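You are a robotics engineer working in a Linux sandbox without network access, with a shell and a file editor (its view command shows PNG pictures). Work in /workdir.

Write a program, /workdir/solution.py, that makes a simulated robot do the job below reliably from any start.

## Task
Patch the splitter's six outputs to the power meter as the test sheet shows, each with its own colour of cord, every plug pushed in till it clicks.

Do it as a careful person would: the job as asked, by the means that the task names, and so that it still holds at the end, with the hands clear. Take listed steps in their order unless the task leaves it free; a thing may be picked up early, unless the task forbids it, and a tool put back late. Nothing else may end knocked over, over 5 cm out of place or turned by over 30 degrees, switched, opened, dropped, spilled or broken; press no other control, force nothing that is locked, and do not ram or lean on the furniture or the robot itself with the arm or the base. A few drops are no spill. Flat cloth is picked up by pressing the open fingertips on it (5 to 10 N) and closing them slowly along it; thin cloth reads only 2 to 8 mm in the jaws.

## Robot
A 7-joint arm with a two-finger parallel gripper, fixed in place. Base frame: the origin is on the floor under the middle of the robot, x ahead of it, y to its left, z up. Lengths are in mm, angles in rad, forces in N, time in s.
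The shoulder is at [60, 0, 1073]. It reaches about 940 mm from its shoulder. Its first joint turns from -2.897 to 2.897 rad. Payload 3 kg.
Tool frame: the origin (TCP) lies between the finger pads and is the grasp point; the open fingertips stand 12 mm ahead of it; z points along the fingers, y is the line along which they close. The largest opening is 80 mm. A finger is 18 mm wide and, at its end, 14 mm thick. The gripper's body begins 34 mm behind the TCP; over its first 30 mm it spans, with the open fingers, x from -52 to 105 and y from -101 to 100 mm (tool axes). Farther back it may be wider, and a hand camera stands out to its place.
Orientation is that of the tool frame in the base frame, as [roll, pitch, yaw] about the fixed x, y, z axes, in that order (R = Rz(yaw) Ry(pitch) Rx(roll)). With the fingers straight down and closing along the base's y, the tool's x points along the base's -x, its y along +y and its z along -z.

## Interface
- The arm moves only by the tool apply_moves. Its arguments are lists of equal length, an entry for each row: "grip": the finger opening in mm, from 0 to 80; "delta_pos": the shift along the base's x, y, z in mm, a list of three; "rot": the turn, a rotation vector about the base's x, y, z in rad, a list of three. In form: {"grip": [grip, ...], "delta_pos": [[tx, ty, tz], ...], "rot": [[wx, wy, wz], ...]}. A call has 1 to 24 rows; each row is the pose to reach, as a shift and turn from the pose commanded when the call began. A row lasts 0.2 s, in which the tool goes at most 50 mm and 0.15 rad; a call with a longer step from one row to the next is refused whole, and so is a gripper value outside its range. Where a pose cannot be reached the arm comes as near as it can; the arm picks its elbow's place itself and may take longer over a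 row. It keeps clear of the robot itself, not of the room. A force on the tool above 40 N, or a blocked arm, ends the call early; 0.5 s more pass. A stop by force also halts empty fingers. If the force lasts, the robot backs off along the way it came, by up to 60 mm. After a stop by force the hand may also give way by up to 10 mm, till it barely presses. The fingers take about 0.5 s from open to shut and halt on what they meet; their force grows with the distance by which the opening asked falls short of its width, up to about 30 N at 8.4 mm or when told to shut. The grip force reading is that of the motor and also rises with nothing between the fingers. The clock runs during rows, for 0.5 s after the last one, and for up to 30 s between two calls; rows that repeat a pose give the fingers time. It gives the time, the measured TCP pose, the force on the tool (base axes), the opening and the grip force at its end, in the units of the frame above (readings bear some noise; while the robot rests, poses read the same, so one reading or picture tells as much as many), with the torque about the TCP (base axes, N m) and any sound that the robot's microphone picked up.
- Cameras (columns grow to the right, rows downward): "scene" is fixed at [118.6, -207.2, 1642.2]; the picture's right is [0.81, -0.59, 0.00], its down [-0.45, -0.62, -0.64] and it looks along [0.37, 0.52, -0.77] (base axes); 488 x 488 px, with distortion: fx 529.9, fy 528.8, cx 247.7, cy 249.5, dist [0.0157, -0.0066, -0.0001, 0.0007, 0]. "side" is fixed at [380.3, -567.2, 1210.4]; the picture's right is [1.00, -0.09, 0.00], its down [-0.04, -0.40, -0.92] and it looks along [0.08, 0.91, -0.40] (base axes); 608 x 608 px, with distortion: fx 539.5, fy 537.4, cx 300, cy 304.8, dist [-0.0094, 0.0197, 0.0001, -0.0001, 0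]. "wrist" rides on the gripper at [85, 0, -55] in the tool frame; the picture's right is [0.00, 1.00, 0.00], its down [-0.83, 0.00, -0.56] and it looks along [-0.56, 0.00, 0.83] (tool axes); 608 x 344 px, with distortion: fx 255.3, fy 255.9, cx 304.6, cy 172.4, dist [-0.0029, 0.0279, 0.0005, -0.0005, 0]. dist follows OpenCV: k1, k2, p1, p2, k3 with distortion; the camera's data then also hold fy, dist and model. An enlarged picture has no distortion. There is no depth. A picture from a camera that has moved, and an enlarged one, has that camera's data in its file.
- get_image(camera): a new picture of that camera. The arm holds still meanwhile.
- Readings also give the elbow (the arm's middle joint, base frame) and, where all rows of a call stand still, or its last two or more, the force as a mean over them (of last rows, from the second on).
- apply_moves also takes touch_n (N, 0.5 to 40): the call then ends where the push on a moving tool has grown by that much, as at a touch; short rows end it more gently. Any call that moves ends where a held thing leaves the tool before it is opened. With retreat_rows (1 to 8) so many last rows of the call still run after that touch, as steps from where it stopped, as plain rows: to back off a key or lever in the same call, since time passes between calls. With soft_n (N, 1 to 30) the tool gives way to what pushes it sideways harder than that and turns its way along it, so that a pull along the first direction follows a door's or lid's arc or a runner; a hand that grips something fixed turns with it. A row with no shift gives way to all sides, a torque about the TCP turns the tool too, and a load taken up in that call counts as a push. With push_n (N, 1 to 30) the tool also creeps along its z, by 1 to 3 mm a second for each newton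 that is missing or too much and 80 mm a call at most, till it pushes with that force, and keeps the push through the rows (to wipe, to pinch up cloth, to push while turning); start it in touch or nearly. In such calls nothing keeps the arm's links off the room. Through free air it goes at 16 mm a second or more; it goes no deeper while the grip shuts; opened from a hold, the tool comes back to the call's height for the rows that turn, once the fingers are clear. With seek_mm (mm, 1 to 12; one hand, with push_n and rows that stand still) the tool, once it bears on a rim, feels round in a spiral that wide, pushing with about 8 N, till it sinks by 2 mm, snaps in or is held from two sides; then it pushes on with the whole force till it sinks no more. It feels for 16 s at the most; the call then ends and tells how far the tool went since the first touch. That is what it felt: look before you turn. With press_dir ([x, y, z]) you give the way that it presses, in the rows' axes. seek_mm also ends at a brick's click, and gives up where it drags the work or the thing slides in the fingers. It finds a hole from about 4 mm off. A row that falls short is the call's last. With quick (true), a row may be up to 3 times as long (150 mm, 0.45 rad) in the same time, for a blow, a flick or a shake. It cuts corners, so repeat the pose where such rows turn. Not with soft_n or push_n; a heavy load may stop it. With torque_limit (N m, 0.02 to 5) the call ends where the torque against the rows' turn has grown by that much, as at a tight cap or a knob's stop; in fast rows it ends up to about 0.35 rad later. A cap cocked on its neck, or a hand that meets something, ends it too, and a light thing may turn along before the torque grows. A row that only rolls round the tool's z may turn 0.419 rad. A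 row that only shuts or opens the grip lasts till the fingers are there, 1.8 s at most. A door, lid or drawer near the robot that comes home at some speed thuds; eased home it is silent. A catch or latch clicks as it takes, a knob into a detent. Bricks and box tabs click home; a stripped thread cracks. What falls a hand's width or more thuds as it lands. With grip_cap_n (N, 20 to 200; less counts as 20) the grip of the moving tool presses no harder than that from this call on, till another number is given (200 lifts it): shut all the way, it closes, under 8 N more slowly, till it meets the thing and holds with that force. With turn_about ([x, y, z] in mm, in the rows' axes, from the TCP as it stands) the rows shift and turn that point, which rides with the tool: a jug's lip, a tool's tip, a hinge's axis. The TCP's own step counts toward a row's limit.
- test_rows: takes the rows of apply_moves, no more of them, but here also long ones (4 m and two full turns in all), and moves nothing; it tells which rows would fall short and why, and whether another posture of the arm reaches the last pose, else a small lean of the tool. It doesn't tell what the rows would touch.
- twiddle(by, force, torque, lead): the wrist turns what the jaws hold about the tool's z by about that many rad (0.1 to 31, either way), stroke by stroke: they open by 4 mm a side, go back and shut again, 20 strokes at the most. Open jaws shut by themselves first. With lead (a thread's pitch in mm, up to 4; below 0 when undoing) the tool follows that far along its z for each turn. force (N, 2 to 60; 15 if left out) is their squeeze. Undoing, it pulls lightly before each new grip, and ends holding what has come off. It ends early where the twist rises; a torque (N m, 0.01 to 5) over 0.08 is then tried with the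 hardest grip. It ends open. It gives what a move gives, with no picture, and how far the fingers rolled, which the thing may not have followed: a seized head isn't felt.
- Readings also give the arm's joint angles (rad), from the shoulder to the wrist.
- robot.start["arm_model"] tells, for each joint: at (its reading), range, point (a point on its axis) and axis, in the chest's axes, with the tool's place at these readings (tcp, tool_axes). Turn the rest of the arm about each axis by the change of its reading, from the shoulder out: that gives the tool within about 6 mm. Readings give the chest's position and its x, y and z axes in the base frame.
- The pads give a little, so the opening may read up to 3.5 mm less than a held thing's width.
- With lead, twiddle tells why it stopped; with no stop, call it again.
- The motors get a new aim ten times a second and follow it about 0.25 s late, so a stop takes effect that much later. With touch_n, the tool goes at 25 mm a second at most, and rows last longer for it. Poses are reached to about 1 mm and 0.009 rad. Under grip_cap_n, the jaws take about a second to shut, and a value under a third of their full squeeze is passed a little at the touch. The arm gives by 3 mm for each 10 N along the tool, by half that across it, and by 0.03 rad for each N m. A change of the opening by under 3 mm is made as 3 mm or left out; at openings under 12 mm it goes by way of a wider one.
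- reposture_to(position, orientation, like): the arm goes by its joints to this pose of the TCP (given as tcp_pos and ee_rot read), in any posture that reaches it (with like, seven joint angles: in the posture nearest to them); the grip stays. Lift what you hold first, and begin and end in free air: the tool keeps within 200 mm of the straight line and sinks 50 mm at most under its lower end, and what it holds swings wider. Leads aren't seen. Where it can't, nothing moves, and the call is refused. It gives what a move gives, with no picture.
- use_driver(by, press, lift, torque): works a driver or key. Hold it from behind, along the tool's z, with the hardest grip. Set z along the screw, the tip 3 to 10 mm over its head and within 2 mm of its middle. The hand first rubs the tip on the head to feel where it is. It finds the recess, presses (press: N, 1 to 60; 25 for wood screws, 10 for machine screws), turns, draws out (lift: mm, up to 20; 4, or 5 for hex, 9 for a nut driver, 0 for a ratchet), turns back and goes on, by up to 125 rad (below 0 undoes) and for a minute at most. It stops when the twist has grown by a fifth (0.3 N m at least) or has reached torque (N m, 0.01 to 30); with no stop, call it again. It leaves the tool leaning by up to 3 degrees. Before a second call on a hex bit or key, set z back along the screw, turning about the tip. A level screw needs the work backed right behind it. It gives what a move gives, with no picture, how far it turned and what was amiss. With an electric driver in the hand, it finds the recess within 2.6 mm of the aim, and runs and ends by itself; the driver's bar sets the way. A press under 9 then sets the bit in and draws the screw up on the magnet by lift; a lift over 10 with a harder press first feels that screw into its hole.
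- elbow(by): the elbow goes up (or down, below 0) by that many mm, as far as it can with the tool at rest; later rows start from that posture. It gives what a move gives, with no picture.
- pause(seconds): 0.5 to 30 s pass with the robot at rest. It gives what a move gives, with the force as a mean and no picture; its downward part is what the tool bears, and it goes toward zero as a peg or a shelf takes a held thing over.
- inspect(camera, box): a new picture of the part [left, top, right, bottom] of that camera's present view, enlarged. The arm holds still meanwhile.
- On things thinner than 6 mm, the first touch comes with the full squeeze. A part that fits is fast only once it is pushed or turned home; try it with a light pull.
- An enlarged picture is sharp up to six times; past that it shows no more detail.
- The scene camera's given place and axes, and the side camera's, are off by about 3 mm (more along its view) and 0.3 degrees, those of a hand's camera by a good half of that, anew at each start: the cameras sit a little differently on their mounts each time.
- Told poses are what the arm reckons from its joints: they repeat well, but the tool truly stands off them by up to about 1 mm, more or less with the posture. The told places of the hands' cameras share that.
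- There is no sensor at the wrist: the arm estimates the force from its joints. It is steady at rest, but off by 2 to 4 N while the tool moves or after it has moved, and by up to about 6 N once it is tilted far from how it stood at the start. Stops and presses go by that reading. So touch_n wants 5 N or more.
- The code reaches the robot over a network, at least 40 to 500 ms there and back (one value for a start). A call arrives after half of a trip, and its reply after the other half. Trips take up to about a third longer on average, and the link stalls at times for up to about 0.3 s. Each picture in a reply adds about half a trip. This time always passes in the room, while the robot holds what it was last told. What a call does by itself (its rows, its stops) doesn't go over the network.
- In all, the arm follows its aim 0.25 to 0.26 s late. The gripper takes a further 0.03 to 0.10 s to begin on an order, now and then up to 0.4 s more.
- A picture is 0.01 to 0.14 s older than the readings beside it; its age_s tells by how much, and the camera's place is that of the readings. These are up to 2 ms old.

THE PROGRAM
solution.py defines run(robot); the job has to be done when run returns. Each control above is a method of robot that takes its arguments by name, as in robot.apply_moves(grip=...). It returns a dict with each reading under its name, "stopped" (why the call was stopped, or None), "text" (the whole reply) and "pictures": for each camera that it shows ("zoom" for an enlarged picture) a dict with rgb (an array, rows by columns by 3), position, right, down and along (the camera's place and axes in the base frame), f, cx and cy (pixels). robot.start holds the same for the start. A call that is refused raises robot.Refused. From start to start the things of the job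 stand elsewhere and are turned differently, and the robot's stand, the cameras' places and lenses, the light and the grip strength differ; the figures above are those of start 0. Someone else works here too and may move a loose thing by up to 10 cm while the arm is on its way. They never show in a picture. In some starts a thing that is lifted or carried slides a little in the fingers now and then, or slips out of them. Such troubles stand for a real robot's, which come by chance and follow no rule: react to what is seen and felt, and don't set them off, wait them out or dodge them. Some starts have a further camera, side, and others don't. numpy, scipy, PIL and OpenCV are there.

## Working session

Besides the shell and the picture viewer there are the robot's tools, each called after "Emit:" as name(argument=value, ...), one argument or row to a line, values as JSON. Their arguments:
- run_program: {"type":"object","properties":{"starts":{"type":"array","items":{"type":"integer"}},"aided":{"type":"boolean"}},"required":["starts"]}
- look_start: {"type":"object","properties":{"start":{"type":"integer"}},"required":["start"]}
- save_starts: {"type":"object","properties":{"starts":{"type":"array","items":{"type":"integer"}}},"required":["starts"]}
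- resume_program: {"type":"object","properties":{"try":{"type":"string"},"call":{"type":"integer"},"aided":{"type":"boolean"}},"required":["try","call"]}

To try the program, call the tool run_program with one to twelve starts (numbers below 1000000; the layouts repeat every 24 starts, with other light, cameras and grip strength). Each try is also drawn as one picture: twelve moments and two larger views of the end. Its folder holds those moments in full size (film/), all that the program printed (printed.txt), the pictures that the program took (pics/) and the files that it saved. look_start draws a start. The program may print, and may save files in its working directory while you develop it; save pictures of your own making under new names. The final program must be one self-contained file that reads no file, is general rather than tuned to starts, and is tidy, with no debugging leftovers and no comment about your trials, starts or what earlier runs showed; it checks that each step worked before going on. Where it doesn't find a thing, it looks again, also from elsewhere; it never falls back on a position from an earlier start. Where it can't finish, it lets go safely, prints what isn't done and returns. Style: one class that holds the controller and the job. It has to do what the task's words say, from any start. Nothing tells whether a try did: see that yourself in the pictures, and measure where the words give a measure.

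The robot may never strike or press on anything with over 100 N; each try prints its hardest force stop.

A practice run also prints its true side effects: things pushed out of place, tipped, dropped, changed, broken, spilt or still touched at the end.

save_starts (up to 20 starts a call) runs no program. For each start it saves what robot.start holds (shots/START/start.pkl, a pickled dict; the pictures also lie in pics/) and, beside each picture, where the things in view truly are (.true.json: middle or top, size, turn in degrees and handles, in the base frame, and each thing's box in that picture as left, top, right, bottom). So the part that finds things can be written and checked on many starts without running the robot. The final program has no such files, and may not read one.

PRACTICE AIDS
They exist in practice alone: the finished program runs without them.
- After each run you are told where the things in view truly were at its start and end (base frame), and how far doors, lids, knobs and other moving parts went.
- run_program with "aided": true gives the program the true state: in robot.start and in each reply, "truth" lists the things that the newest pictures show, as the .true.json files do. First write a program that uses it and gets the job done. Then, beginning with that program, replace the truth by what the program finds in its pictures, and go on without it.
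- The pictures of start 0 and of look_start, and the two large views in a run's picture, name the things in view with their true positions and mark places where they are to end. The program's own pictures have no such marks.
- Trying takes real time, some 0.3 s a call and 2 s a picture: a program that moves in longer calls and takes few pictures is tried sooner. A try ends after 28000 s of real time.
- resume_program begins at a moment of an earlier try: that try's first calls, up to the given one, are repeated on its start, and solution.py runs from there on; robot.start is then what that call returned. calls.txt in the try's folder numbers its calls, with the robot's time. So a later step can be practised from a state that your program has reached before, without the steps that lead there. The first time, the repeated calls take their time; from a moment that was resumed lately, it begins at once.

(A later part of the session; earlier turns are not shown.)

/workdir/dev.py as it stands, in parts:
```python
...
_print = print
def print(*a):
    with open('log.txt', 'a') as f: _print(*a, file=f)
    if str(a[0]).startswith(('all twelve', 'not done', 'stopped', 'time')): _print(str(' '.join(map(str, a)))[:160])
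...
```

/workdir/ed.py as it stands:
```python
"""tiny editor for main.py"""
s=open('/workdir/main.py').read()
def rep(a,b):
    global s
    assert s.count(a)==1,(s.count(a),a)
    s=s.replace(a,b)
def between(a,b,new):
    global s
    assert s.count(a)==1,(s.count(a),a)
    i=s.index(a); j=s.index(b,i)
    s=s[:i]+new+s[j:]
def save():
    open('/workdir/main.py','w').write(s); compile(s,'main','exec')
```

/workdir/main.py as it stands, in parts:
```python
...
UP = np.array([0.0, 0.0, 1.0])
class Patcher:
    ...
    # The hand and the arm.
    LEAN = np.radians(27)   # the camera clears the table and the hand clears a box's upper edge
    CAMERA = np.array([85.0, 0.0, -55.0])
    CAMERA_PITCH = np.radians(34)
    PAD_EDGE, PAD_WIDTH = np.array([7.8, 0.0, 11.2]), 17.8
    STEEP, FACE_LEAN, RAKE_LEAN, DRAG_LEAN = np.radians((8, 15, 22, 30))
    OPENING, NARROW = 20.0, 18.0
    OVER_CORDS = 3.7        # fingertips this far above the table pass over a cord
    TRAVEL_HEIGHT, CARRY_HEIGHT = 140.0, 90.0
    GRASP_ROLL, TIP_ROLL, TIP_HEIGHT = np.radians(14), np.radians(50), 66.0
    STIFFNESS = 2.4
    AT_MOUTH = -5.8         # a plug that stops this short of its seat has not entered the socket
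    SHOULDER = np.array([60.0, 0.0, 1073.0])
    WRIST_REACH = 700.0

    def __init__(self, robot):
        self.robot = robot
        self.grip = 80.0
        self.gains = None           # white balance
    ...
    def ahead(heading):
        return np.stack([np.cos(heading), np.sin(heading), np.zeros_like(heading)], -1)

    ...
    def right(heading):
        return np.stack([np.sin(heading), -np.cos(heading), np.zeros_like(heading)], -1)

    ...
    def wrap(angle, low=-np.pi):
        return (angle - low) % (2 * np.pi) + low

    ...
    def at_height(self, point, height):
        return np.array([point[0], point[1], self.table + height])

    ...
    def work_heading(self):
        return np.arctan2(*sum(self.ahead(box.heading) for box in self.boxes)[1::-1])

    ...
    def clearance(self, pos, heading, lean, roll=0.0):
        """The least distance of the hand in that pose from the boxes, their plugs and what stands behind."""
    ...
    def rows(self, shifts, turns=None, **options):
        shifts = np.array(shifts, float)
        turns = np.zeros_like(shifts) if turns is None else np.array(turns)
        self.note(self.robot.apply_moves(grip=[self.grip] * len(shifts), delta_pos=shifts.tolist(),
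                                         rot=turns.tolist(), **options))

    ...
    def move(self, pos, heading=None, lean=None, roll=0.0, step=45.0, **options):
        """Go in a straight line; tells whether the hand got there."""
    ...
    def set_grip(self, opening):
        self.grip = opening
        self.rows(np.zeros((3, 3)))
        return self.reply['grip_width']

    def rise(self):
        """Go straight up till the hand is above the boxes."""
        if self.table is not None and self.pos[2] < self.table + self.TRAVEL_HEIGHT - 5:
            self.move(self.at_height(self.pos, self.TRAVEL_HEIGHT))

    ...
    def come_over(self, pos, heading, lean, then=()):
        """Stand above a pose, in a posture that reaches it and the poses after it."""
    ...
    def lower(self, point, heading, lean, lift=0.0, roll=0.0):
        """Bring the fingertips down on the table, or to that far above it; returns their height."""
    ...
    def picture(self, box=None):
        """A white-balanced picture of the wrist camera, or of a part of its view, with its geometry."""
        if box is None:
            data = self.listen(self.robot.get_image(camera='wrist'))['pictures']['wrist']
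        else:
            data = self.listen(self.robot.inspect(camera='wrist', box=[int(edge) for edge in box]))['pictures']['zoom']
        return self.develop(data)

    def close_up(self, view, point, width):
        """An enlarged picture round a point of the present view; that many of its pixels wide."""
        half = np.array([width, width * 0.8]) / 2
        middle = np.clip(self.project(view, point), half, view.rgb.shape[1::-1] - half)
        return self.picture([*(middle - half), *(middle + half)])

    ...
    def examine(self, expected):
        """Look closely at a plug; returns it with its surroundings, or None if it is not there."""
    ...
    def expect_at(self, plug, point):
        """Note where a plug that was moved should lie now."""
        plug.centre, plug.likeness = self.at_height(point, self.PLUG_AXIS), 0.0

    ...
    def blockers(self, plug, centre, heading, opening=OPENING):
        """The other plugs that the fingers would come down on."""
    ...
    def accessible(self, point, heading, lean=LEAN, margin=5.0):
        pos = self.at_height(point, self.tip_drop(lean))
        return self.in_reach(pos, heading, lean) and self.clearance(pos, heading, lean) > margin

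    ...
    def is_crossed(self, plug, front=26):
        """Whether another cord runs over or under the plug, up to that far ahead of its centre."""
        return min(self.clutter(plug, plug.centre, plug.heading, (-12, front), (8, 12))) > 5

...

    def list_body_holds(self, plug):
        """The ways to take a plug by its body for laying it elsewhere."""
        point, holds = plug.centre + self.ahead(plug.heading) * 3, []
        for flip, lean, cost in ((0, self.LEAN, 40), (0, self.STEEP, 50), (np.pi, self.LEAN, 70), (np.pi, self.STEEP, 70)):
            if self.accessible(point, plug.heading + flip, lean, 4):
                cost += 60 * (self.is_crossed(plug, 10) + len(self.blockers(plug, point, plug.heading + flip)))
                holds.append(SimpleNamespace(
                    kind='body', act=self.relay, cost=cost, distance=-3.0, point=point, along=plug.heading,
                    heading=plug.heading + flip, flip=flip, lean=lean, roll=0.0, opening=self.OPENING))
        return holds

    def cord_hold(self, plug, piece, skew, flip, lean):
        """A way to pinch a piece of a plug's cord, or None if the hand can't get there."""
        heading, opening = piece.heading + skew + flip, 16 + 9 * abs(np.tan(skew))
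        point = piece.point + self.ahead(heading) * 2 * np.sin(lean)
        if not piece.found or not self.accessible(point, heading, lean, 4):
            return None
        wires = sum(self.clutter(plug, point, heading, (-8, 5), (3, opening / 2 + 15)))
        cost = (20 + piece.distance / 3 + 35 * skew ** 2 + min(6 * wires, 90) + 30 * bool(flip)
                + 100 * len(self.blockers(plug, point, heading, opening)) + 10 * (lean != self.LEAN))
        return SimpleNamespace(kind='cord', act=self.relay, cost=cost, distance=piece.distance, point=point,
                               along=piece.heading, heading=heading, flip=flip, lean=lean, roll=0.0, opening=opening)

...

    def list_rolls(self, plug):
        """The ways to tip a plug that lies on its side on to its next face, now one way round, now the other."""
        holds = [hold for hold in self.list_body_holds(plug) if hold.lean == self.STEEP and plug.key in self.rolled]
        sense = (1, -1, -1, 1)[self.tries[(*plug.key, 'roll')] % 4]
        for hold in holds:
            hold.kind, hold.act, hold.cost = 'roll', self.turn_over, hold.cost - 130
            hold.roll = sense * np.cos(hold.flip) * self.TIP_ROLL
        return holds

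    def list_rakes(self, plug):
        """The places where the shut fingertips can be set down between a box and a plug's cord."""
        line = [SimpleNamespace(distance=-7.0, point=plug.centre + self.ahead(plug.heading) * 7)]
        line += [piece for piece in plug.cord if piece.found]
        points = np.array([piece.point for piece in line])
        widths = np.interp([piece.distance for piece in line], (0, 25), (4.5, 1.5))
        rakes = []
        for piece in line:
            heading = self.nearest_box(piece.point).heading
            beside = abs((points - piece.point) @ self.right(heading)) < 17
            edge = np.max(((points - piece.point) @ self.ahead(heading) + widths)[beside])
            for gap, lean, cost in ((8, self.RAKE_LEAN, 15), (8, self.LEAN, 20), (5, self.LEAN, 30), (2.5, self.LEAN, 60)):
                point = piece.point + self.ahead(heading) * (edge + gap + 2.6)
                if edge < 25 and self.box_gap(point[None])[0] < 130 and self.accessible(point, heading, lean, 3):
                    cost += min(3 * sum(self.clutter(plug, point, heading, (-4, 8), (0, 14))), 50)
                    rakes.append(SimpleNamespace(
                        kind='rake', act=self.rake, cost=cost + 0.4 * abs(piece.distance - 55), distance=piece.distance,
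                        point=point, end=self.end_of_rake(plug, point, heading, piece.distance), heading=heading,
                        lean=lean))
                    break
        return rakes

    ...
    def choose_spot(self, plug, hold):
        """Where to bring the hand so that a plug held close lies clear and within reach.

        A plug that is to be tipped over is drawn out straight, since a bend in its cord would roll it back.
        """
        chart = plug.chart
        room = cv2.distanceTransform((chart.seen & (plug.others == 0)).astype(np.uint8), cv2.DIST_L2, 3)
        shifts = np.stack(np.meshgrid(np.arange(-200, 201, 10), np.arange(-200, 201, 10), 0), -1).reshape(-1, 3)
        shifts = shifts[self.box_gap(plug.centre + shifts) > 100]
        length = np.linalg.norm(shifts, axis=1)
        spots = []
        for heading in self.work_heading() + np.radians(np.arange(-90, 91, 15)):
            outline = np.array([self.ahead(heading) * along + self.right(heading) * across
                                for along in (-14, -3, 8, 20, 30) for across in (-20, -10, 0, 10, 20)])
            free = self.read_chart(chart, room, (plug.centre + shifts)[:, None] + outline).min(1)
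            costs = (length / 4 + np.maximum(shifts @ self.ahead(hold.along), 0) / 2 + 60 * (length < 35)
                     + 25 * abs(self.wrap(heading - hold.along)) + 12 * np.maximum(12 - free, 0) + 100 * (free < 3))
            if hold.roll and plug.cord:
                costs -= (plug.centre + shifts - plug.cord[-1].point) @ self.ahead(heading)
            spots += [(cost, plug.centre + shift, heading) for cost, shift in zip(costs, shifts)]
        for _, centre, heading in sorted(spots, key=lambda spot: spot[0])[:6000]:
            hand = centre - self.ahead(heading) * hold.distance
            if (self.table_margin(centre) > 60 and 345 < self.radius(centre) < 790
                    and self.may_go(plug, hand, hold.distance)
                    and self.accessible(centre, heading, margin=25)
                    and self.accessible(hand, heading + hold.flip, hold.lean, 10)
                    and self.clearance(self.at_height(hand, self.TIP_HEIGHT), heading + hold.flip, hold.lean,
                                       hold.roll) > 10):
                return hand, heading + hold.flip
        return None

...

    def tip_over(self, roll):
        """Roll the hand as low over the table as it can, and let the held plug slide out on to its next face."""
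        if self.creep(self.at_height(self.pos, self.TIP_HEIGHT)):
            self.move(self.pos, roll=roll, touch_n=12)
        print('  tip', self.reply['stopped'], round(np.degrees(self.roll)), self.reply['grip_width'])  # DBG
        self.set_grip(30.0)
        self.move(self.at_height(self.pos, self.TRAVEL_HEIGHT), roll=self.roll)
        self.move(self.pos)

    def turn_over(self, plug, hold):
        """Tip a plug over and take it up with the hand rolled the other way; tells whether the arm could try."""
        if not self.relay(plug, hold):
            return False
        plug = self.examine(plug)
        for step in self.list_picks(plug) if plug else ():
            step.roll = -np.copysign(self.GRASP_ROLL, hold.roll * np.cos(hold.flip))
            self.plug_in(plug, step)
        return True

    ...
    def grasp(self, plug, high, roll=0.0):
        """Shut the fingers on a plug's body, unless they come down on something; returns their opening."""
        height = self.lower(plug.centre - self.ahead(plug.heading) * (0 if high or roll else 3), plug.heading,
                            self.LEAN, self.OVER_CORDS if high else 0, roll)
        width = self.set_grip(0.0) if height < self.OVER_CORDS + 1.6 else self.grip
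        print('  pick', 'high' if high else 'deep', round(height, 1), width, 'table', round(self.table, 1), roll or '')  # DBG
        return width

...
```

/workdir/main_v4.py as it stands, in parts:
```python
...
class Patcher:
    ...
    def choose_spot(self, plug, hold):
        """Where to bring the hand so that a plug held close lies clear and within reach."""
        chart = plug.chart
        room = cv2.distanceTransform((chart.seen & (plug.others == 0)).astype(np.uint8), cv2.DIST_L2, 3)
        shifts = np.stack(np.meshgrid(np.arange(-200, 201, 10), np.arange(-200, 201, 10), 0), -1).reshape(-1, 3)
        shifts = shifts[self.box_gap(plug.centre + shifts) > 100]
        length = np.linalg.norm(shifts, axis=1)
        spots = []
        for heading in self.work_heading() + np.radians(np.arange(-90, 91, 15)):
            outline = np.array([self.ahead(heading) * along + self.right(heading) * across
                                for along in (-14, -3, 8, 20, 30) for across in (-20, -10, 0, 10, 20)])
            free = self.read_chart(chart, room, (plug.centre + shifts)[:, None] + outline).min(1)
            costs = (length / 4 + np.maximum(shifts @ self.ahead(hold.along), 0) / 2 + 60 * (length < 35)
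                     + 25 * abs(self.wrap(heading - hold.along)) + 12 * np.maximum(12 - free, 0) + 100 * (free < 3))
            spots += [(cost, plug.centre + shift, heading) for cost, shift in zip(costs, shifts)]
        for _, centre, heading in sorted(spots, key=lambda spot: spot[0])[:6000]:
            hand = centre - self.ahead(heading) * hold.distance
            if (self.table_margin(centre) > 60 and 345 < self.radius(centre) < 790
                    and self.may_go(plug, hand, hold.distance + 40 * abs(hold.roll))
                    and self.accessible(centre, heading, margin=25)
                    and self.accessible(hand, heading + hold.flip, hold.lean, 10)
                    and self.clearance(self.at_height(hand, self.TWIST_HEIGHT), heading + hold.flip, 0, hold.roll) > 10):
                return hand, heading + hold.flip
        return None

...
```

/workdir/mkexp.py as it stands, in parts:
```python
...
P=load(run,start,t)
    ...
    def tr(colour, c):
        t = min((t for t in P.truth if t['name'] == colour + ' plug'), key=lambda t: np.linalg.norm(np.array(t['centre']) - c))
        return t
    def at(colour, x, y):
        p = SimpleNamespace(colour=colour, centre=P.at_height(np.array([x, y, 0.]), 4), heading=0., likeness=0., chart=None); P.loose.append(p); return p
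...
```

View /workdir/runs/067_start118/m.png

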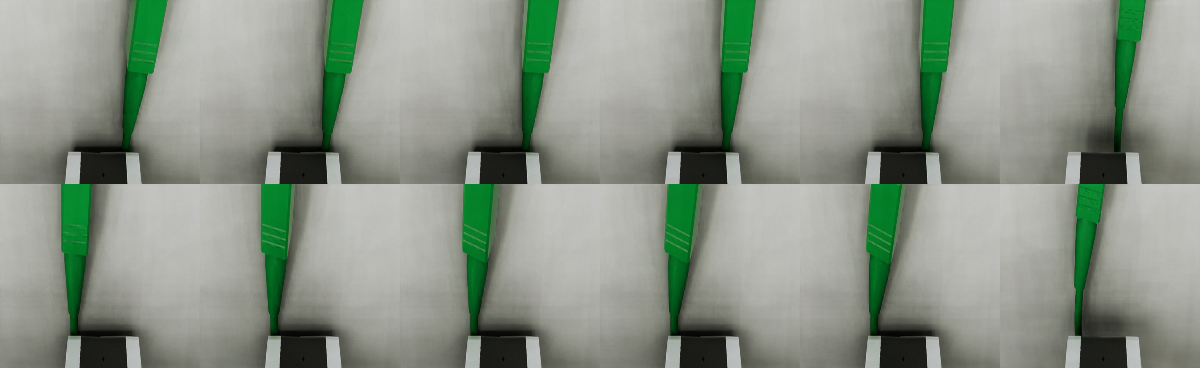

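```bash
cd /workdir; cat > x1.txt <<'EOF'
plug = at('green', 320, -334); out = []; ims = []
def see():
    z = P.picture([264, 165, 344, 255]); ims.append(cv2.resize(np.uint8(z.rgb[..., ::-1].clip(0, 255)), (160, 180)))
    return f"f{P.force[2]:.0f}"
for s, off, F, k in ((3, 5, 4, 6), (-3, 5, 12, 6), (3, 4, 6, 9), (-3, 4, 3, 9)):
    plug = P.examine(plug); globals()['plug'] = plug
    piece = plug.cord[k]; R = P.right(piece.heading); globals()['R'] = R; H = piece.heading + np.pi
    start = P.at_height(piece.point - R * np.sign(s) * off, 12)
    P.grip = 0.0; P.come_over(start, H, 0.0)
    h = P.lower(start - P.ahead(piece.heading) * 3, H, 0.0)
    out.append(f'\nh{h:.1f}'); P.rows([-UP * 1.0] * 2); out.append(see())
    for k in range(4):
        P.rows(np.outer([1, 2, 3, 3], R * np.sign(s)), push_n=F, press_dir=[0, 0, -1]); out.append(see())
    P.move(P.pos + UP * 12); out.append(see()); P.rise()
cv2.imwrite('m.png', np.vstack([np.hstack(ims[k:k + 6]) for k in range(0, 24, 6)]))
_print(' '.join(out))
EOF
python3 mkexp.py 065 118 1082 x1.txt
```

```text
call 590
```

Emit:
resume_program(
  try="065_start118",
  call=590,
  aided=true,
)

```text
start 118: the program ran to its end; ended at 1190 s after 81 calls; force stops 0; side effects: none; picture: runs/068_start118/film.png
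truly, at the start (base frame, mm): blue patch cord middle [669.0, -48.0, 742.0]; blue plug middle [872.0, 169.0, 744.0], turned -43.0 degrees; blue plug middle [462.0, -262.0, 744.0], turned 136.0 degrees; orange patch cord middle [375.0, -96.0, 742.0]; orange plug middle [591.0, 110.0, 744.0], turned -46.0 degrees; orange plug middle [160.0, -302.0, 744.0], turned 134.0 degrees; green patch cord middle [619.0, -206.0, 742.0]; green plug middle [796.0, 34.0, 744.0], turned -36.0 degrees; green plug middle [442.0, -446.0, 744.0], turned 144.0 degrees; brown patch cord middle [637.0, -107.0, 742.0]; brown plug middle [800.0, 137.0, 744.0], turned -36.0 degrees; brown plug middle [453.0, -337.0, 744.0], turned 144.0 degrees; red patch cord middle [559.0, -116.0, 743.0]; red plug middle [768.0, 84.0, 746.0], turned -54.0 degrees; red plug middle [363.0, -336.0, 744.0], turned 135.0 degrees; yellow patch cord middle [639.0, -6.0, 742.0]
truly, at the end (base frame, mm): blue patch cord middle [589.0, -60.0, 753.0]; blue plug middle [788.0, -4.0, 782.0], turned -130.0 degrees; blue plug middle [553.0, -291.0, 782.0], turned -129.0 degrees; orange patch cord middle [555.0, -104.0, 759.0]; orange plug middle [764.0, -33.0, 782.0], turned -130.0 degrees; orange plug middle [601.0, -231.0, 782.0], turned -129.0 degrees; green patch cord middle [496.0, -133.0, 750.0]; green plug middle [739.0, -62.0, 782.0], turned -130.0 degrees; green plug middle [320.0, -333.0, 744.0], turned 30.0 degrees; brown patch cord middle [565.0, -85.0, 756.0]; brown plug middle [714.0, -91.0, 782.0], turned -130.0 degrees; brown plug middle [577.0, -261.0, 782.0], turned -128.0 degrees; red patch cord middle [478.0, -174.0, 753.0]; red plug middle [690.0, -121.0, 782.0], turned -129.0 degrees; red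 plug middle [482.0, -379.0, 782.0], turned -129.0 degrees; yellow patch cord middle [565.0, -113.0, 755.0]

h4.2 f3 f5 f5 f4 f4 f-1 
h4.4 f4 f9 f13 f10 f13 f0 
h4.2 f4 f4 f7 f7 f7 f-0 
h4.4 f4 f1 f4 f2 f1 f-1
```

View /workdir/runs/068_start118/m.png

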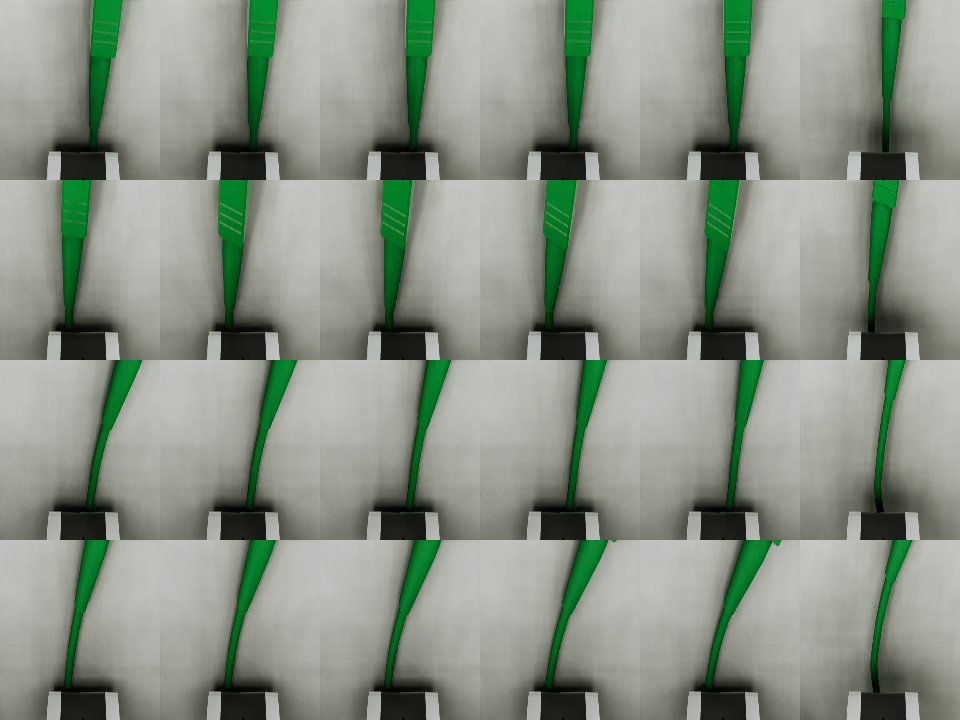

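```bash
cd /workdir; cat > x1.txt <<'EOF'
plug = at('green', 320, -334); out = []; ims = []
def snap():
    z = P.picture([224, 130, 384, 280]); ims.append(cv2.resize(np.uint8(z.rgb[..., ::-1].clip(0, 255)), (200, 188)))
def measure():
    P.grip = 20.0; P.come_over(P.at_height(plug.centre, 15), plug.heading, P.LEAN)
    w = P.grasp(plug, False); P.set_grip(20.0); P.rise(); return w
for low, high, roll in ((-40, 30, 40), (-40, 30, -40), (-40, 30, 40)):
    low, high, roll = np.radians([low, high, roll])
    plug = P.examine(plug); globals()['plug'] = plug
    H = plug.heading; F = P.ahead(H); R = P.right(H)
    P.grip = 20.0; ok = P.come_over(P.at_height(plug.centre, 15), H, low)
    h = P.lower(plug.centre + F * 6, H, low); w = P.set_grip(0.0); out.append(f'\n{ok} h{h:.1f} w{w}')
    boot = plug.centre - F * 25; arm = P.pos - boot
    for a in np.linspace(0, high - low, 4)[1:]:
        P.move(boot + Rotation.from_rotvec(R * a).apply(arm), H, low + a)
    out.append(f'z{P.pos[2] - P.table:.0f}'); snap()
    P.move(P.at_height(P.pos + R * 25 * np.sign(roll), 62), H, high, roll); snap()
    P.set_grip(40.0); snap(); P.move(P.pos + UP * 60, roll=P.roll); snap(); P.move(P.pos + UP * 20)
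    P.expect_at(plug, plug.centre); new = P.examine(plug)
    t = tr('green', plug.centre); out.append(f"{t['foot_top_z']}")
    z = P.close_up(P.picture(), plug.centre, 130); ims.append(cv2.resize(np.uint8(z.rgb[..., ::-1].clip(0, 255)), (200, 188)))
    if new is None: break
    plug = new; globals()['plug'] = plug; out.append(f'-> {measure()}')
cv2.imwrite('m.png', np.vstack([np.hstack(ims[k:k + 5]) for k in range(0, len(ims), 5)]))
_print(' '.join(out))
EOF
python3 mkexp.py 065 118 1082 x1.txt
```

```text
call 590
```

Emit:
resume_program(
  try="065_start118",
  call=590,
  aided=true,
)

```text
start 118: the program ran to its end; ended at 1242 s after 99 calls; force stops 0; side effects: none; picture: runs/069_start118/film.png
truly, at the start (base frame, mm): blue patch cord middle [669.0, -48.0, 742.0]; blue plug middle [872.0, 169.0, 744.0], turned -43.0 degrees; blue plug middle [462.0, -262.0, 744.0], turned 136.0 degrees; orange patch cord middle [375.0, -96.0, 742.0]; orange plug middle [591.0, 110.0, 744.0], turned -46.0 degrees; orange plug middle [160.0, -302.0, 744.0], turned 134.0 degrees; green patch cord middle [619.0, -206.0, 742.0]; green plug middle [796.0, 34.0, 744.0], turned -36.0 degrees; green plug middle [442.0, -446.0, 744.0], turned 144.0 degrees; brown patch cord middle [637.0, -107.0, 742.0]; brown plug middle [800.0, 137.0, 744.0], turned -36.0 degrees; brown plug middle [453.0, -337.0, 744.0], turned 144.0 degrees; red patch cord middle [559.0, -116.0, 743.0]; red plug middle [768.0, 84.0, 746.0], turned -54.0 degrees; red plug middle [363.0, -336.0, 744.0], turned 135.0 degrees; yellow patch cord middle [639.0, -6.0, 742.0]
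truly, at the end (base frame, mm): blue patch cord middle [588.0, -60.0, 753.0]; blue plug middle [788.0, -4.0, 782.0], turned -130.0 degrees; blue plug middle [553.0, -291.0, 782.0], turned -129.0 degrees; orange patch cord middle [555.0, -106.0, 759.0]; orange plug middle [764.0, -33.0, 782.0], turned -130.0 degrees; orange plug middle [601.0, -231.0, 782.0], turned -129.0 degrees; green patch cord middle [492.0, -132.0, 749.0]; green plug middle [739.0, -62.0, 782.0], turned -130.0 degrees; green plug middle [303.0, -315.0, 746.0], turned 104.0 degrees; brown patch cord middle [565.0, -85.0, 756.0]; brown plug middle [714.0, -91.0, 782.0], turned -130.0 degrees; brown plug middle [577.0, -261.0, 782.0], turned -128.0 degrees; red patch cord middle [479.0, -173.0, 753.0]; red plug middle [690.0, -121.0, 782.0], turned -129.0 degrees; red plug middle [482.0, -379.0, 782.0], turned -129.0 degrees; yellow patch cord middle [565.0, -112.0, 755.0]

True h1.4 w7.4 z38 [736.0, 757.0] -> 10.3 
True h0.5 w10.3 z37 [738.0, 751.0] -> 8.1 
True h0.0 w8.5 z38 [736.0, 757.0] -> 10.8
```

View /workdir/runs/069_start118/m.png

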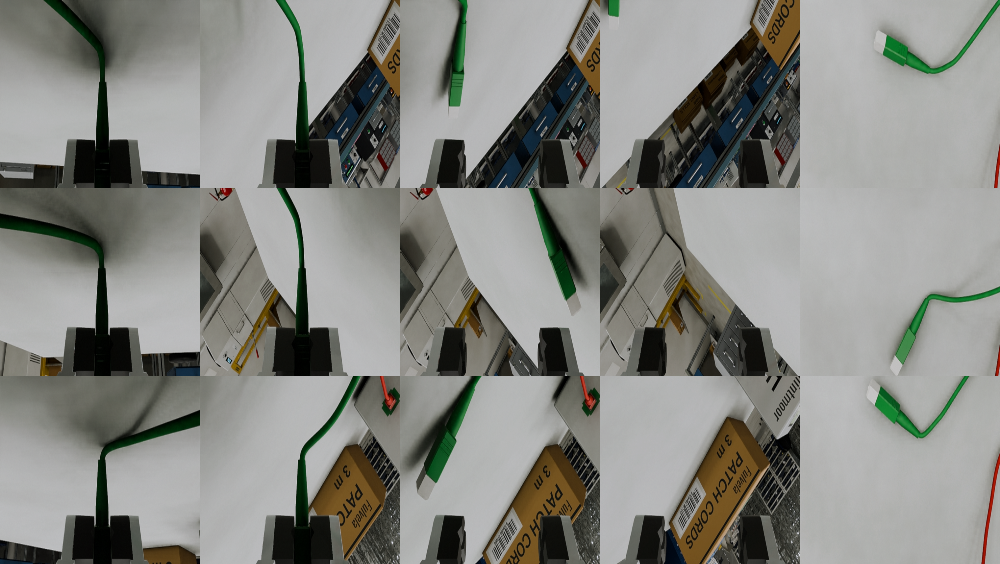

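```bash
cd /workdir; cat > /tmp/e.py <<'EOF'
from ed import *
rep("    GRASP_ROLL, TIP_ROLL, TIP_HEIGHT = np.radians(14), np.radians(50), 66.0\n",
    "    BACK_LEAN, GRASP_ROLL, TIP_ROLL = np.radians((-40, 14, 40))\n")
rep("    TRAVEL_HEIGHT, CARRY_HEIGHT = 140.0, 90.0\n", "    TRAVEL_HEIGHT, CARRY_HEIGHT, TIP_HEIGHT = 140.0, 90.0, 62.0\n")
between("    def list_body_holds(self, plug):", "    def cord_hold(", '''    def body_hold(self, plug, flip, lean, cost):
        """A way to take a plug by its body, or None if the hand can't get there."""
        point, heading = plug.centre + self.ahead(plug.heading) * 3, plug.heading + flip
        if not self.accessible(point, heading, lean, 4):
            return None
        cost += 60 * (self.is_crossed(plug, 10) + len(self.blockers(plug, point, heading)))
        return SimpleNamespace(kind='body', act=self.relay, cost=cost, distance=-3.0, point=point, along=plug.heading,
                               heading=heading, flip=flip, lean=lean, roll=0.0, opening=self.OPENING)

    def list_body_holds(self, plug):
        """The ways to take a plug by its body for laying it elsewhere."""
        ways = (0, self.LEAN, 40), (0, self.STEEP, 50), (np.pi, self.LEAN, 70), (np.pi, self.STEEP, 70)
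        return [hold for hold in (self.body_hold(plug, *way) for way in ways) if hold]

''')
between("    def list_rolls(self, plug):", "    def list_rakes(", '''    def list_rolls(self, plug):
        """The step that tips a plug off its side, first toward the boxes, the next time the other way."""
        hold = self.body_hold(plug, 0, self.BACK_LEAN, -130)
        if hold is None or plug.key not in self.rolled:
            return []
        roll = np.copysign(self.TIP_ROLL, self.wrap(plug.heading - self.work_heading()))
        hold.kind, hold.act, hold.roll = 'roll', self.turn_over, roll * (-1) ** self.tries[(*plug.key, 'roll')]
        return [hold]

''')
rep('''        """Where to bring the hand so that a plug held close lies clear and within reach.

        A plug that is to be tipped over is drawn out straight, since a bend in its cord would roll it back.
        """
''','''        """Where to bring the hand so that a plug held close lies clear and within reach."""
''')
rep("""            if hold.roll and plug.cord:
                costs -= (plug.centre + shifts - plug.cord[-1].point) @ self.ahead(heading)
""","")
rep("""                    and self.accessible(centre, heading, margin=25)
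                    and self.accessible(hand, heading + hold.flip, hold.lean, 10)
                    and self.clearance(self.at_height(hand, self.TIP_HEIGHT), heading + hold.flip, hold.lean,
                                       hold.roll) > 10):
""","""                    and all(self.accessible(centre, heading, lean, 25) for lean in leans)
                    and self.accessible(hand, heading + hold.flip, hold.lean, 10)
                    and self.clearance(self.at_height(centre, self.TIP_HEIGHT), heading, self.LEAN, hold.roll) > 10):
""")
rep("""        for _, centre, heading in sorted(spots, key=lambda spot: spot[0])[:6000]:
""","""        leans = (self.LEAN, self.BACK_LEAN) if plug.key in self.rolled else (self.LEAN,)
        for _, centre, heading in sorted(spots, key=lambda spot: spot[0])[:6000]:
""")
between("    def tip_over(self, roll):", "    def turn_over(", '''    def tip_over(self, roll):
        """Stand the held plug up on its boot and let it sink sideways; the bend in its cord keeps it turned."""
        if self.move(self.pos, lean=self.DRAG_LEAN, touch_n=12):
            self.move(self.at_height(self.pos, self.TIP_HEIGHT), roll=roll, touch_n=12)
        print('  tip', self.reply['stopped'], round(np.degrees(self.lean)), round(np.degrees(self.roll)), self.reply['grip_width'])  # DBG
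        self.set_grip(40.0)
        self.move(self.at_height(self.pos, self.TRAVEL_HEIGHT), roll=self.roll)
        self.move(self.pos)

''')
rep("-np.copysign(self.GRASP_ROLL, hold.roll * np.cos(hold.flip))", "-np.copysign(self.GRASP_ROLL, hold.roll)")
save()
EOF
PYTHONPATH=/workdir python3 /tmp/e.py; sed -i 's/^P.survey(); P.patch_all(); P.rise()/P.widths = [8.0]; P.survey(); P.patch_all(); P.rise()/' xall.txt; python3 mkexp.py 065 118 1082 xall.txt
```

```text
call 590
```

Emit:
resume_program(
  try="065_start118",
  call=590,
  aided=true,
)

```text
start 118: the program ran to its end; ended at 1343 s after 134 calls; force stops 0; side effects: none; picture: runs/070_start118/film.png
truly, at the start (base frame, mm): blue patch cord middle [669.0, -48.0, 742.0]; blue plug middle [872.0, 169.0, 744.0], turned -43.0 degrees; blue plug middle [462.0, -262.0, 744.0], turned 136.0 degrees; orange patch cord middle [375.0, -96.0, 742.0]; orange plug middle [591.0, 110.0, 744.0], turned -46.0 degrees; orange plug middle [160.0, -302.0, 744.0], turned 134.0 degrees; green patch cord middle [619.0, -206.0, 742.0]; green plug middle [796.0, 34.0, 744.0], turned -36.0 degrees; green plug middle [442.0, -446.0, 744.0], turned 144.0 degrees; brown patch cord middle [637.0, -107.0, 742.0]; brown plug middle [800.0, 137.0, 744.0], turned -36.0 degrees; brown plug middle [453.0, -337.0, 744.0], turned 144.0 degrees; red patch cord middle [559.0, -116.0, 743.0]; red plug middle [768.0, 84.0, 746.0], turned -54.0 degrees; red plug middle [363.0, -336.0, 744.0], turned 135.0 degrees; yellow patch cord middle [639.0, -6.0, 742.0]
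truly, at the end (base frame, mm): blue patch cord middle [590.0, -61.0, 754.0]; blue plug middle [788.0, -4.0, 782.0], turned -130.0 degrees; blue plug middle [554.0, -296.0, 782.0], turned -128.0 degrees; orange patch cord middle [555.0, -108.0, 758.0]; orange plug middle [764.0, -33.0, 782.0], turned -129.0 degrees; orange plug middle [600.0, -236.0, 782.0], turned -127.0 degrees; green patch cord middle [525.0, -159.0, 756.0]; green plug middle [739.0, -62.0, 782.0], turned -130.0 degrees; green plug middle [507.0, -355.0, 783.0], turned -129.0 degrees; brown patch cord middle [565.0, -86.0, 755.0]; brown plug middle [714.0, -91.0, 782.0], turned -130.0 degrees; brown plug middle [576.0, -266.0, 782.0], turned -127.0 degrees; red patch cord middle [481.0, -178.0, 753.0]; red plug middle [690.0, -121.0, 782.0], turned -129.0 degrees; red plug middle [484.0, -387.0, 782.0], turned -127.0 degrees; yellow patch cord middle [567.0, -114.0, 757.0]
[]
```

```bash
cd /workdir; grep -v '@\|seated\|press\|wiggle' runs/070_start118/log.txt | cut -c1-170 | head -50
```

```text
survey 1092 missing 0 [('green', 319, -334, -118, 0.96, 180)]
  truth off [-0.3 -1.6  1.1] 138 [740.0, 749.0]
1094 handle green 1 [ 319.3 -334.4] -118 0.98 tries 0 direct True crossed False cord 400 {'body': 40, 'cord': 33, 'pick': 0}
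  pick deep 1.5 7.4 table 738.9 
  truth off [ 0.2 -2.2  1.1] 139 [740.0, 749.0]
1116 handle green 1 [ 318.8 -333.8] -118 0.98 tries 1 direct True crossed False cord 400 {'roll': -130, 'body': 40, 'cord': 33, 'pick': 184}
  relay d -3.0 cost -130 at [ 317. -336.] -118 skew 0 lean -40 to [ 298. -307.] -114 roll
  height 3.9
  width 7.4
  tip None 30 -40 7.4
  pick deep 0.8 7.3 table 738.9 0.24434609527920614
  truth off [ 0.3 -1.4  2.1] 90 [738.0, 752.0]
1179 handle green 1 [ 281.7 -317.6] -123 0.98 tries 2 direct True crossed False cord 400 {'roll': -80, 'body': 40, 'cord': 33, 'pick': 188}
  relay d -3.0 cost -80 at [ 280. -320.] -123 skew 0 lean -40 to [ 310. -300.] -129 roll
  height 3.4
  width 7.4
  tip None 30 40 7.4
  pick deep 0.6 8.1 table 738.9 -0.24434609527920614
  refit [-0.1 -0.4  0.3] 0.0 14.8 aside 0.5 z 796.4 level 797.0
  insert 0 lateral 0.6 z -0.6
  refit [0.  0.1 0.1] 0.1 14.7 aside 0.2 z 796.4 level 797.0
  insert 0 lateral -0.0 z 0.0
  refit [ 0.1 -0.1  0. ] -0.0 14.8 aside 0.2 z 795.9 level 797.0
     seek 1.4
  insert 0 lateral 1.9 z 6.5
remeasured [ 554.2 -317.3  781.4] -38.5 14.8 moved 1.8
check 0 [(inf, 'green', 1)]
remeasured [739.3 -86.9 781.6] -39.7 13.2 moved 2.7
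remeasured [ 554.7 -320.6  781.4] -37.6 14.6 moved 2.8
check 0 []
```

```bash
cd /workdir; sed -n '/pick deep 0.6 8.1/,$p' runs/070_start118/log.txt | grep -v 'seated [a-z]* [01] ' | cut -c1-150 | head -60
```

```text
  pick deep 0.6 8.1 table 738.9 -0.24434609527920614
  refit [-0.1 -0.4  0.3] 0.0 14.8 aside 0.5 z 796.4 level 797.0
     press -6.5 10.3
  insert 0 lateral 0.6 z -0.6
  refit [0.  0.1 0.1] 0.1 14.7 aside 0.2 z 796.4 level 797.0
     press -6.7 10.7
  insert 0 lateral -0.0 z 0.0
  refit [ 0.1 -0.1  0. ] -0.0 14.8 aside 0.2 z 795.9 level 797.0
     press -6.6 6.4
     press -6.4 13.4
     seek 1.4
     wiggle 0 12.7
     wiggle 0 16.4
     wiggle 0 14.1
     wiggle 0 14.8
  insert 0 lateral 1.9 z 6.5
      @ 1305 None stopped in row 5: the force on the tool changed by as much as was aske [-2.0, -0.0, -2.0]
remeasured [ 554.2 -317.3  781.4] -38.5 14.8 moved 1.8
check 0 [(inf, 'green', 1)]
     press -4.0 7.2
     press -3.6 10.4
     press -3.1 13.8
     wiggle 0 18.2
     wiggle 0 16.7
      @ 1332 snap None [-8.0, 3.0, 1.0]
     wiggle 1 9.1
the green plug at channel E was pressed home
remeasured [739.3 -86.9 781.6] -39.7 13.2 moved 2.7
remeasured [ 554.7 -320.6  781.4] -37.6 14.6 moved 2.8
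check 0 []
```

```bash
cd /workdir; grep -B1 'passed its limit' runs/065_*/log.txt | cut -c1-150; grep -c thud runs/065_*/log.txt | tr '\n' ' '; grep -c ' pop' runs/065_*/log.txt | tr '\n' ' '; for d in runs/065_*; do echo -n "${d#*start}: $(grep remeasured $d/log.txt | tail -2 | awk '{print $NF}' | tr '\n' ' ');  "; done; echo; W=250 ./L 065 119
```

```text
runs/065_start100/log.txt-  sweep d 0.0 cost 25 at [454.  32.] stroke 83
runs/065_start100/log.txt:      @ 386 None stopped in row 11: the force on the tool passed its limit at 40 N (the [0.0, 1.0, -0.0]
--
runs/065_start100/log.txt-  rake d 55.0 cost 15 at [519.  34.] stroke 91
runs/065_start100/log.txt:      @ 506 None stopped in row 12: the force on the tool passed its limit at 40 N (the [-1.0, -1.0, 0.0]
--
runs/065_start102/log.txt-  relay d 40.0 cost 50 at [ 487. -244.] -82 skew 40 lean 27 to [ 512. -139.] -48 cord
runs/065_start102/log.txt:      @ 134 None stopped in row 11: the force on the tool passed its limit at 40 N (the [-1.0, -2.0, -0.0]
--
runs/065_start110/log.txt-  refit [ 0.5 -0.2 -0.4] -0.1 20.4 aside -0.3 z 793.1 level 792.9
runs/065_start110/log.txt:      @ 425 None stopped in row 5: the force on the tool passed its limit at 40 N (the  [0.0, -0.0, -1.0]
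--
runs/065_start110/log.txt-      @ 1135 None stopped in row 12: the force on the tool changed by as much as was ask [-2.0, -2.0, -0.0]
runs/065_start110/log.txt:      @ 1136 None stopped in row 1: the force on the tool passed its limit at 40 N (the  [-1.0, -2.0, -0.0]
--
runs/065_start115/log.txt-      @ 42 None stopped in row 13: the force on the tool changed by as much as was ask [-1.0, -2.0, -1.0]
runs/065_start115/log.txt:      @ 45 None stopped in row 2: the force on the tool passed its limit at 40 N (the  [0.0, -1.0, 1.0]
--
runs/065_start116/log.txt-      @ 222 None stopped in row 1: the force on the tool changed by as much as was aske [1.0, -1.0, -3.0]
runs/065_start116/log.txt:      @ 223 None stopped in row 2: the force on the tool passed its limit at 40 N (the  [1.0, -1.0, -2.0]
--
runs/065_start117/log.txt-  sweep d 0.0 cost 25 at [496. 112.] stroke 78
runs/065_start117/log.txt:      @ 250 None stopped in row 12: the force on the tool passed its limit at 40 N (the [-2.0, 2.0, 3.0]
runs/065_start100/log.txt:0 runs/065_start102/log.txt:0 runs/065_start105/log.txt:0 runs/065_start107/log.txt:0 runs/065_start110/log.txt:0 runs/065_start115/log.txt:0 runs/065_start116/log.txt:0 runs/065_start117/log.txt:0 runs/065_start118/log.txt:0 runs/065_start119/log.txt:0 runs/065_start97/log.txt:0 runs/065_start98/log.txt:0 runs/065_start100/log.txt:0 runs/065_start102/log.txt:0 runs/065_start105/log.txt:0 runs/065_start107/log.txt:0 runs/065_start110/log.txt:0 runs/065_start115/log.txt:0 runs/065_start116/log.txt:0 runs/065_start117/log.txt:0 runs/065_start118/log.txt:0 runs/065_start119/log.txt:0 runs/065_start97/log.txt:0 runs/065_start98/log.txt:0 100: 32.9 1.5 ;  102: 39.8 1.9 ;  105: 3.0 3.3 ;  107: 6.8 21.1 ;  110: 1.2 41.7 ;  115: 2.4 7.3 ;  116: 39.0 1.7 ;  117: 5.2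 15.2 ;  118: 2.9 2.4 ;  119: 2.4 4.2 ;  97: 4.0 6.2 ;  98: 4.1 47.2 ;  
50 blu0 (669,342,86) .97 t0|rake d 55 c20 stroke 107|h1.3|
74 red0 (562,324,85) .99 t0 D|sweep d 0 c25 stroke 99|h3.3|
103 gre1 (654,-109,-89) .99 t0|rake d 85 c65 stroke 130|h2.9|
131 bro1 (610,-154,-57) .97 t0 D|R-3 c40 -57 -59 body|h3.8|w8.2|
160 red1 (682,-200,-52) .99 t0|rake d 55 c15 stroke 101|h0.7|
189 gre0 (631,387,70) .96 t0|rake d 55 c15 stroke 57|h0.6|S0|
236 blu0 (601,279,34) .98 t1 D|pdeep 0.4 8 |OK|
285 red0 (513,289,62) .86 t1 D X|phigh 3.8 9.2 |OK|
349 ora0 (418,273,102) .94 t0 D|pdeep 0.3 8 |OK|no green [608 386 744] 0.97|S0|T 0 [739, 753]|
431 gre0 (631,294,148) .93 t1 X|drag h10.2|T 0 [740, 750]|
452 gre0 (575,299,170) .82 t2 D X|phigh 3.2 5.2 |
482 red1 (598,-193,-101) .99 t1|sweep d 0 c25 stroke 42|h8.5|
510 red1 (598,-193,-101) .99 t2|R-3 c40 -101 -89 body|h4.1|w8|T -1 [740, 750]|
542 gre0 (567,301,173) .94 t3 D X|phigh 4.2 8 |insert 0 -1.1 z -0.2|rm -0.6 15.7 moved 2.2|check 0 [(inf, 'green', 0)]|the green plug at output 3 was pressed home|
623 gre1 (582,-104,-55) .87 t1 D|phigh 4.1 8.8 |insert 0 -0.1 z -0.1|insert 0 0.1 z -0.5|seek 0.2|insert 0 8.8 z -0.2|failed, arrived True None 0 [-1 -0.3 -0.7]|rm 2.8 24.5 moved 2.9|check 0 [(inf, 'green', 1)]|
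762 gre1 (576,-80,-4) .9 t4 D|phigh 4.2 8 |insert 0 0.4 z -0|rm 3.5 24 moved 4.6|check 0 [(inf, 'green', 1)]|the green plug at channel E was pressed home|
825 blu1 (582,-134,-64) .99 t0|rake d 45 c19 stroke 25|h0.6|
846 blu1 (564,-135,-63) .98 t1|sweep d 0 c25 stroke 94|h0.2|
873 blu1 (565,-135,-63) .99 t2|R115 c60 -84 -84 cord|h0.4|w1.2|
907 red1 (644,-191,-108) .99 t3|rake d 35 c59 stroke 100|h-0.1|
931 red1 (544,-197,-142) .99 t4 D|pdeep 0.3 8 |OK|
986 blu1 (540,-50,-69) .98 t3 D|phigh 4 8 |OK|
1032 yel1 (528,-77,-57) .94 t0 D|sweep d 0 c25 stroke 79|h-0.3|
1057 bro1 (476,-31,-49) .94 t1 D X|phigh 3.8 8 |OK|
1119 yel1 (522,-64,-49) .96 t1 D|phigh 3.8 8 |OK|
1171 ora1 (474,-84,-58) .96 t0 D|pdeep 0.3 8 |OK|
1230 bro0 (541,449,66) .97 t0 D|pdeep -0.4 8 |insert 0 -0.2 z -0.1|OK|
1297 yel0 (479,440,78) .96 t0 D|pdeep -0.3 8 |insert 0 -0.2 z 0.2|OK|rm -0.5 11.4 moved 2.4|rm 3.3 13.9 moved 4.2|all twelve plugs are seated|time 1368
```

```bash
cd /workdir; grep -n 'wall\|lift\|remeasured\|handle by\|proud\|^box\|pads' runs/065_start98/log.txt | cut -c1-150; grep -A14 'channel . clicked' runs/065_start98/log.txt | grep -c wiggle; grep 'refit' runs/065_start98/log.txt | cut -c1-50 | tr '\n' ';'
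```

```text
1:box [703.7 244.8 781.8] 6.0 23.7
2:box [681.9 -33.7 781.6] -9.4 24.4
3:pads [ 66.3  35.2 210.1] mount [ 2.72  2.78 -0.22]
7:  wall -1 orange -12.0 0.16
8:  wall 1 red 70.0 0.98
9:  wall 1 brown 68.0 0.13
10:handle by green 1 [('red', 1)]
31:  lift [684.3 -30.9 793.5] -9.9 21.5 need 66.5 spare 41.9 1 [651.  -83.  806.9] [  2.8   2.6 -14.8]
32:  lift [686.1 -35.1 795.3] -8.5 21.4 need 60.9 spare 40.6 1 [654.4 -88.6 808.9] [ -1.8   1.  -11. ]
33:  lift [688.4 -40.9 795.4] -6.4 21.0 need 53.3 spare 37.4 1 [658.4 -95.2 808.9] [ -3.    4.8 -10.8]
34:  lift [690.8 -46.6 794.6] -4.7 21.0 need 46.8 spare 33.6 1 [ 662.8 -101.7  808.2] [ -4.6   1.7 -10.7]
35:  lift [694.2 -52.7 794.9] -2.7 21.3 need 38.7 spare 28.9 1 [ 668.3 -109.   808.5] [ -3.3   1.6 -11. ]
36:  lift [697.4 -58.6 794.5] -0.8 21.4 need 31.7 spare 24.3 1 [ 673.4 -115.6  808.1] [ -4.1   2.  -12.2]
37:  lift [701.  -63.4 794.7] 0.9 21.7 need 24.8 spare 20.2 0 [ 678.4 -121.2  808.2] [ -3.6  -0.9 -11.8]
38:  lift [704.4 -68.1 795.7] 3.0 21.2 need 17.8 spare 16.5 0 [ 684.1 -125.2  809.2] [-11.1  -5.5  -9.3]
39:  lift [711.7 -68.5 793.8] 4.3 21.1 need 8.1 spare 11.0 0 [ 692.5 -126.   807.4] [-10.7  -8.6  -7.7]
40:  lift [718.6 -67.4 794.5] 5.3 21.0 need -0.7 spare 5.3 0 [ 700.9 -125.5  808.2] [-8.9 -6.9 -8.4]
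41:  lift [723.6 -66.3 794.9] 5.8 21.4 need -6.7 spare -0.7 0 [ 706.3 -125.1  808.7] [-9.  -8.9 -8.9]
42:remeasured [719.1 -67.4 781.2] 6.1 23.6 moved 39.4
50:  wall -1 red -7.0 0.88
51:  wall -1 orange -7.0 0.14
52:  wall -1 green -11.0 0.08
53:  wall -1 blue -10.0 0.67
54:  wall 1 red -5.0 0.92
55:  wall 1 orange -4.0 0.11
56:  wall 1 green -11.0 0.14
57:  wall 1 blue -12.0 0.84
223:remeasured [700.6 247.3 782.1] 6.1 13.6 moved 4.1
230:remeasured [726.7 -72.4 781.9] 7.6 15.7 moved 47.2
6
  refit [ 0.5  0.1 -0.1] 0.0 27.3 aside 0.5 z 793.;  refit [ 0.8  0.3 -0.4] 0.0 25.8 aside -0.3 z 793;  refit [ 0.2 -0.2  0.3] 0.1 25.7 aside 0.2 z 793.;  refit [-0.5 -0.4  0.2] 0.2 22.4 aside 0.0 z 796.;  refit [ 7.7 -4.6 -0.1] 1.3 23.5 aside -0.2 z 796;  refit [ 0.3  0.3 -0. ] 0.2 27.1 aside -0.3 z 797;  refit [-0.1 -0.1  0.4] 0.2 22.3 aside 0.1 z 793.;  refit [ 0.2 -0.1 -0.1] -0.0 24.8 aside -0.2 z 79;  refit [ 0.3 -0.1 -0.3] -0.1 17.9 aside 0.1 z 797;  refit [ 0.1  0.  -0.2] -0.2 23.4 aside 0.1 z 793;  refit [-0.6  0.4  0.8] 0.4 20.0 aside -0.3 z 794;  refit [0.1 0.2 0.3] -0.2 16.9 aside 0.1 z 793.9 ;  refit [ 0.6 -0.4 -0.4] 0.1 18.0 aside -0.1 z 793;  refit [-0.5  0.3  0.5] -0.2 14.7 aside -0.1 z 79;
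```

```bash
cd /workdir; for s in 110 116 102 100; do echo == $s; grep 'wall\|remeasured\|handle by\|proud\|pads' runs/065_start$s/log.txt | cut -c1-110; grep lift runs/065_start$s/log.txt | sed -n '1p;$p' | cut -c1-110; done
```

```text
== 110
pads [ 65.4  55.4 232.3] mount [1.75 0.62 0.46]
  wall 1 yellow 46.0 0.11
  wall -1 green 39.0 0.93
  wall 1 green 56.0 0.96
handle by blue 1 [('green', -1), ('green', 1)]
remeasured [ 215.5 -618.8  783. ] -82.1 23.2 moved 40.3
  wall -1 green 8.0 0.97
  wall 1 green 10.0 0.97
proud 26.4 None
proud 26.4 None
proud 27.5 None
proud 27.5 None
proud 27.5 None
proud 27.7 None
proud 27.9 None
remeasured [ 517.3 -628.4  780.8] -89.4 17.6 moved 0.9
proud 29.4 None
proud 29.4 None
remeasured [ 517.4 -628.3  780.6] -89.5 17.8 moved 1.0
proud 29.0 None
proud 32.8 (np.float64(-114.0), np.float64(5.0))
remeasured [ 215.7 -620.   780.4] -83.2 18.9 moved 42.0
proud 25.3 None
proud 25.4 None
proud 25.9 None
proud 25.8 None
proud 24.8 None
proud 24.8 None
proud 24.8 None
remeasured [ 517.3 -628.1  781.1] -89.2 11.9 moved 1.2
remeasured [ 215.8 -619.8  781.2] -83.1 12.9 moved 41.7
  lift [ 229.2 -581.8  794.6] -85.1 26.4 need 51.5 spare 41.8 1 [ 245.9 -557.   807.8] [ -0.8  -5.6 -15.8]
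  lift [ 216.5 -622.7  794.8] -82.0 25.9 need 5.7 spare 1.1 1 [ 230.9 -597.4  807.7] [  2.9   9.9 -10.1]
== 116
pads [ 69.6  61.5 240.2] mount [ 1.35 -0.08  1.33]
  wall -1 green 65.0 0.73
  wall 1 green -9.0 0.18
handle by orange 0 [('green', -1)]
remeasured [440.9 642.  780.7] 34.9 17.5 moved 38.4
  wall -1 green -5.0 0.95
  wall 1 green -4.0 0.93
remeasured [644.  390.  780.7] 41.7 16.0 moved 0.9
remeasured [441.1 642.9 781.6] 34.5 9.7 moved 39.0
remeasured [642.7 391.5 781.1] 41.4 9.2 moved 1.7
  lift [435.5 596.4 790.4] 48.9 19.0 need 61.6 spare 42.4 -1 [377.3 615.9 803.2] [ -1.   -2.9 -15.5]
  lift [444.3 644.4 794.2] 35.1 19.6 need -6.0 spare 0.0 0 [394.  676.7 807.2] [-10.4  -1.9 -11.1]
== 102
pads [ 39.4  48.6 223. ] mount [ 0.72  1.45 -2.01]
  wall -1 green -1.0 0.97
  wall 1 green -9.0 0.91
proud 60.1 (np.float64(38.0), np.float64(43.0))
remeasured [725.2 -89.8 780.5] -44.4 21.3 moved 16.7
proud 40.4 (np.float64(38.0), np.float64(25.0))
remeasured [ 740.6 -107.5  780.4] -43.1 20.5 moved 40.1
remeasured [ 740.2 -107.5  781.7] -43.3 10.4 moved 39.8
remeasured [ 537.1 -295.7  781.2] -53.0 12.0 moved 1.9
== 100
pads [ 46.8  49.3 230.1] mount [-1.44  1.02  0.84]
  wall -1 green 48.0 0.83
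handle by orange 0 [('green', -1)]
remeasured [586.8 455.7 781.3] -3.5 16.3 moved 33.3
  wall -1 green -3.0 0.93
remeasured [586.4 455.3 781.3] -3.5 9.2 moved 32.9
remeasured [572.3 166.9 781.3] -1.8 9.3 moved 1.5
  lift [559.7 445.  795. ] 4.7 20.0 need 43.7 spare 38.8 -1 [531.7 499.7 808.2] [  2.3  -1.9 -14.9]
  lift [591.5 456.  794.9] -3.4 20.1 need -6.3 spare -0.3 0 [572.6 513.  808.8] [-10.4   6.4  -6.4]
```

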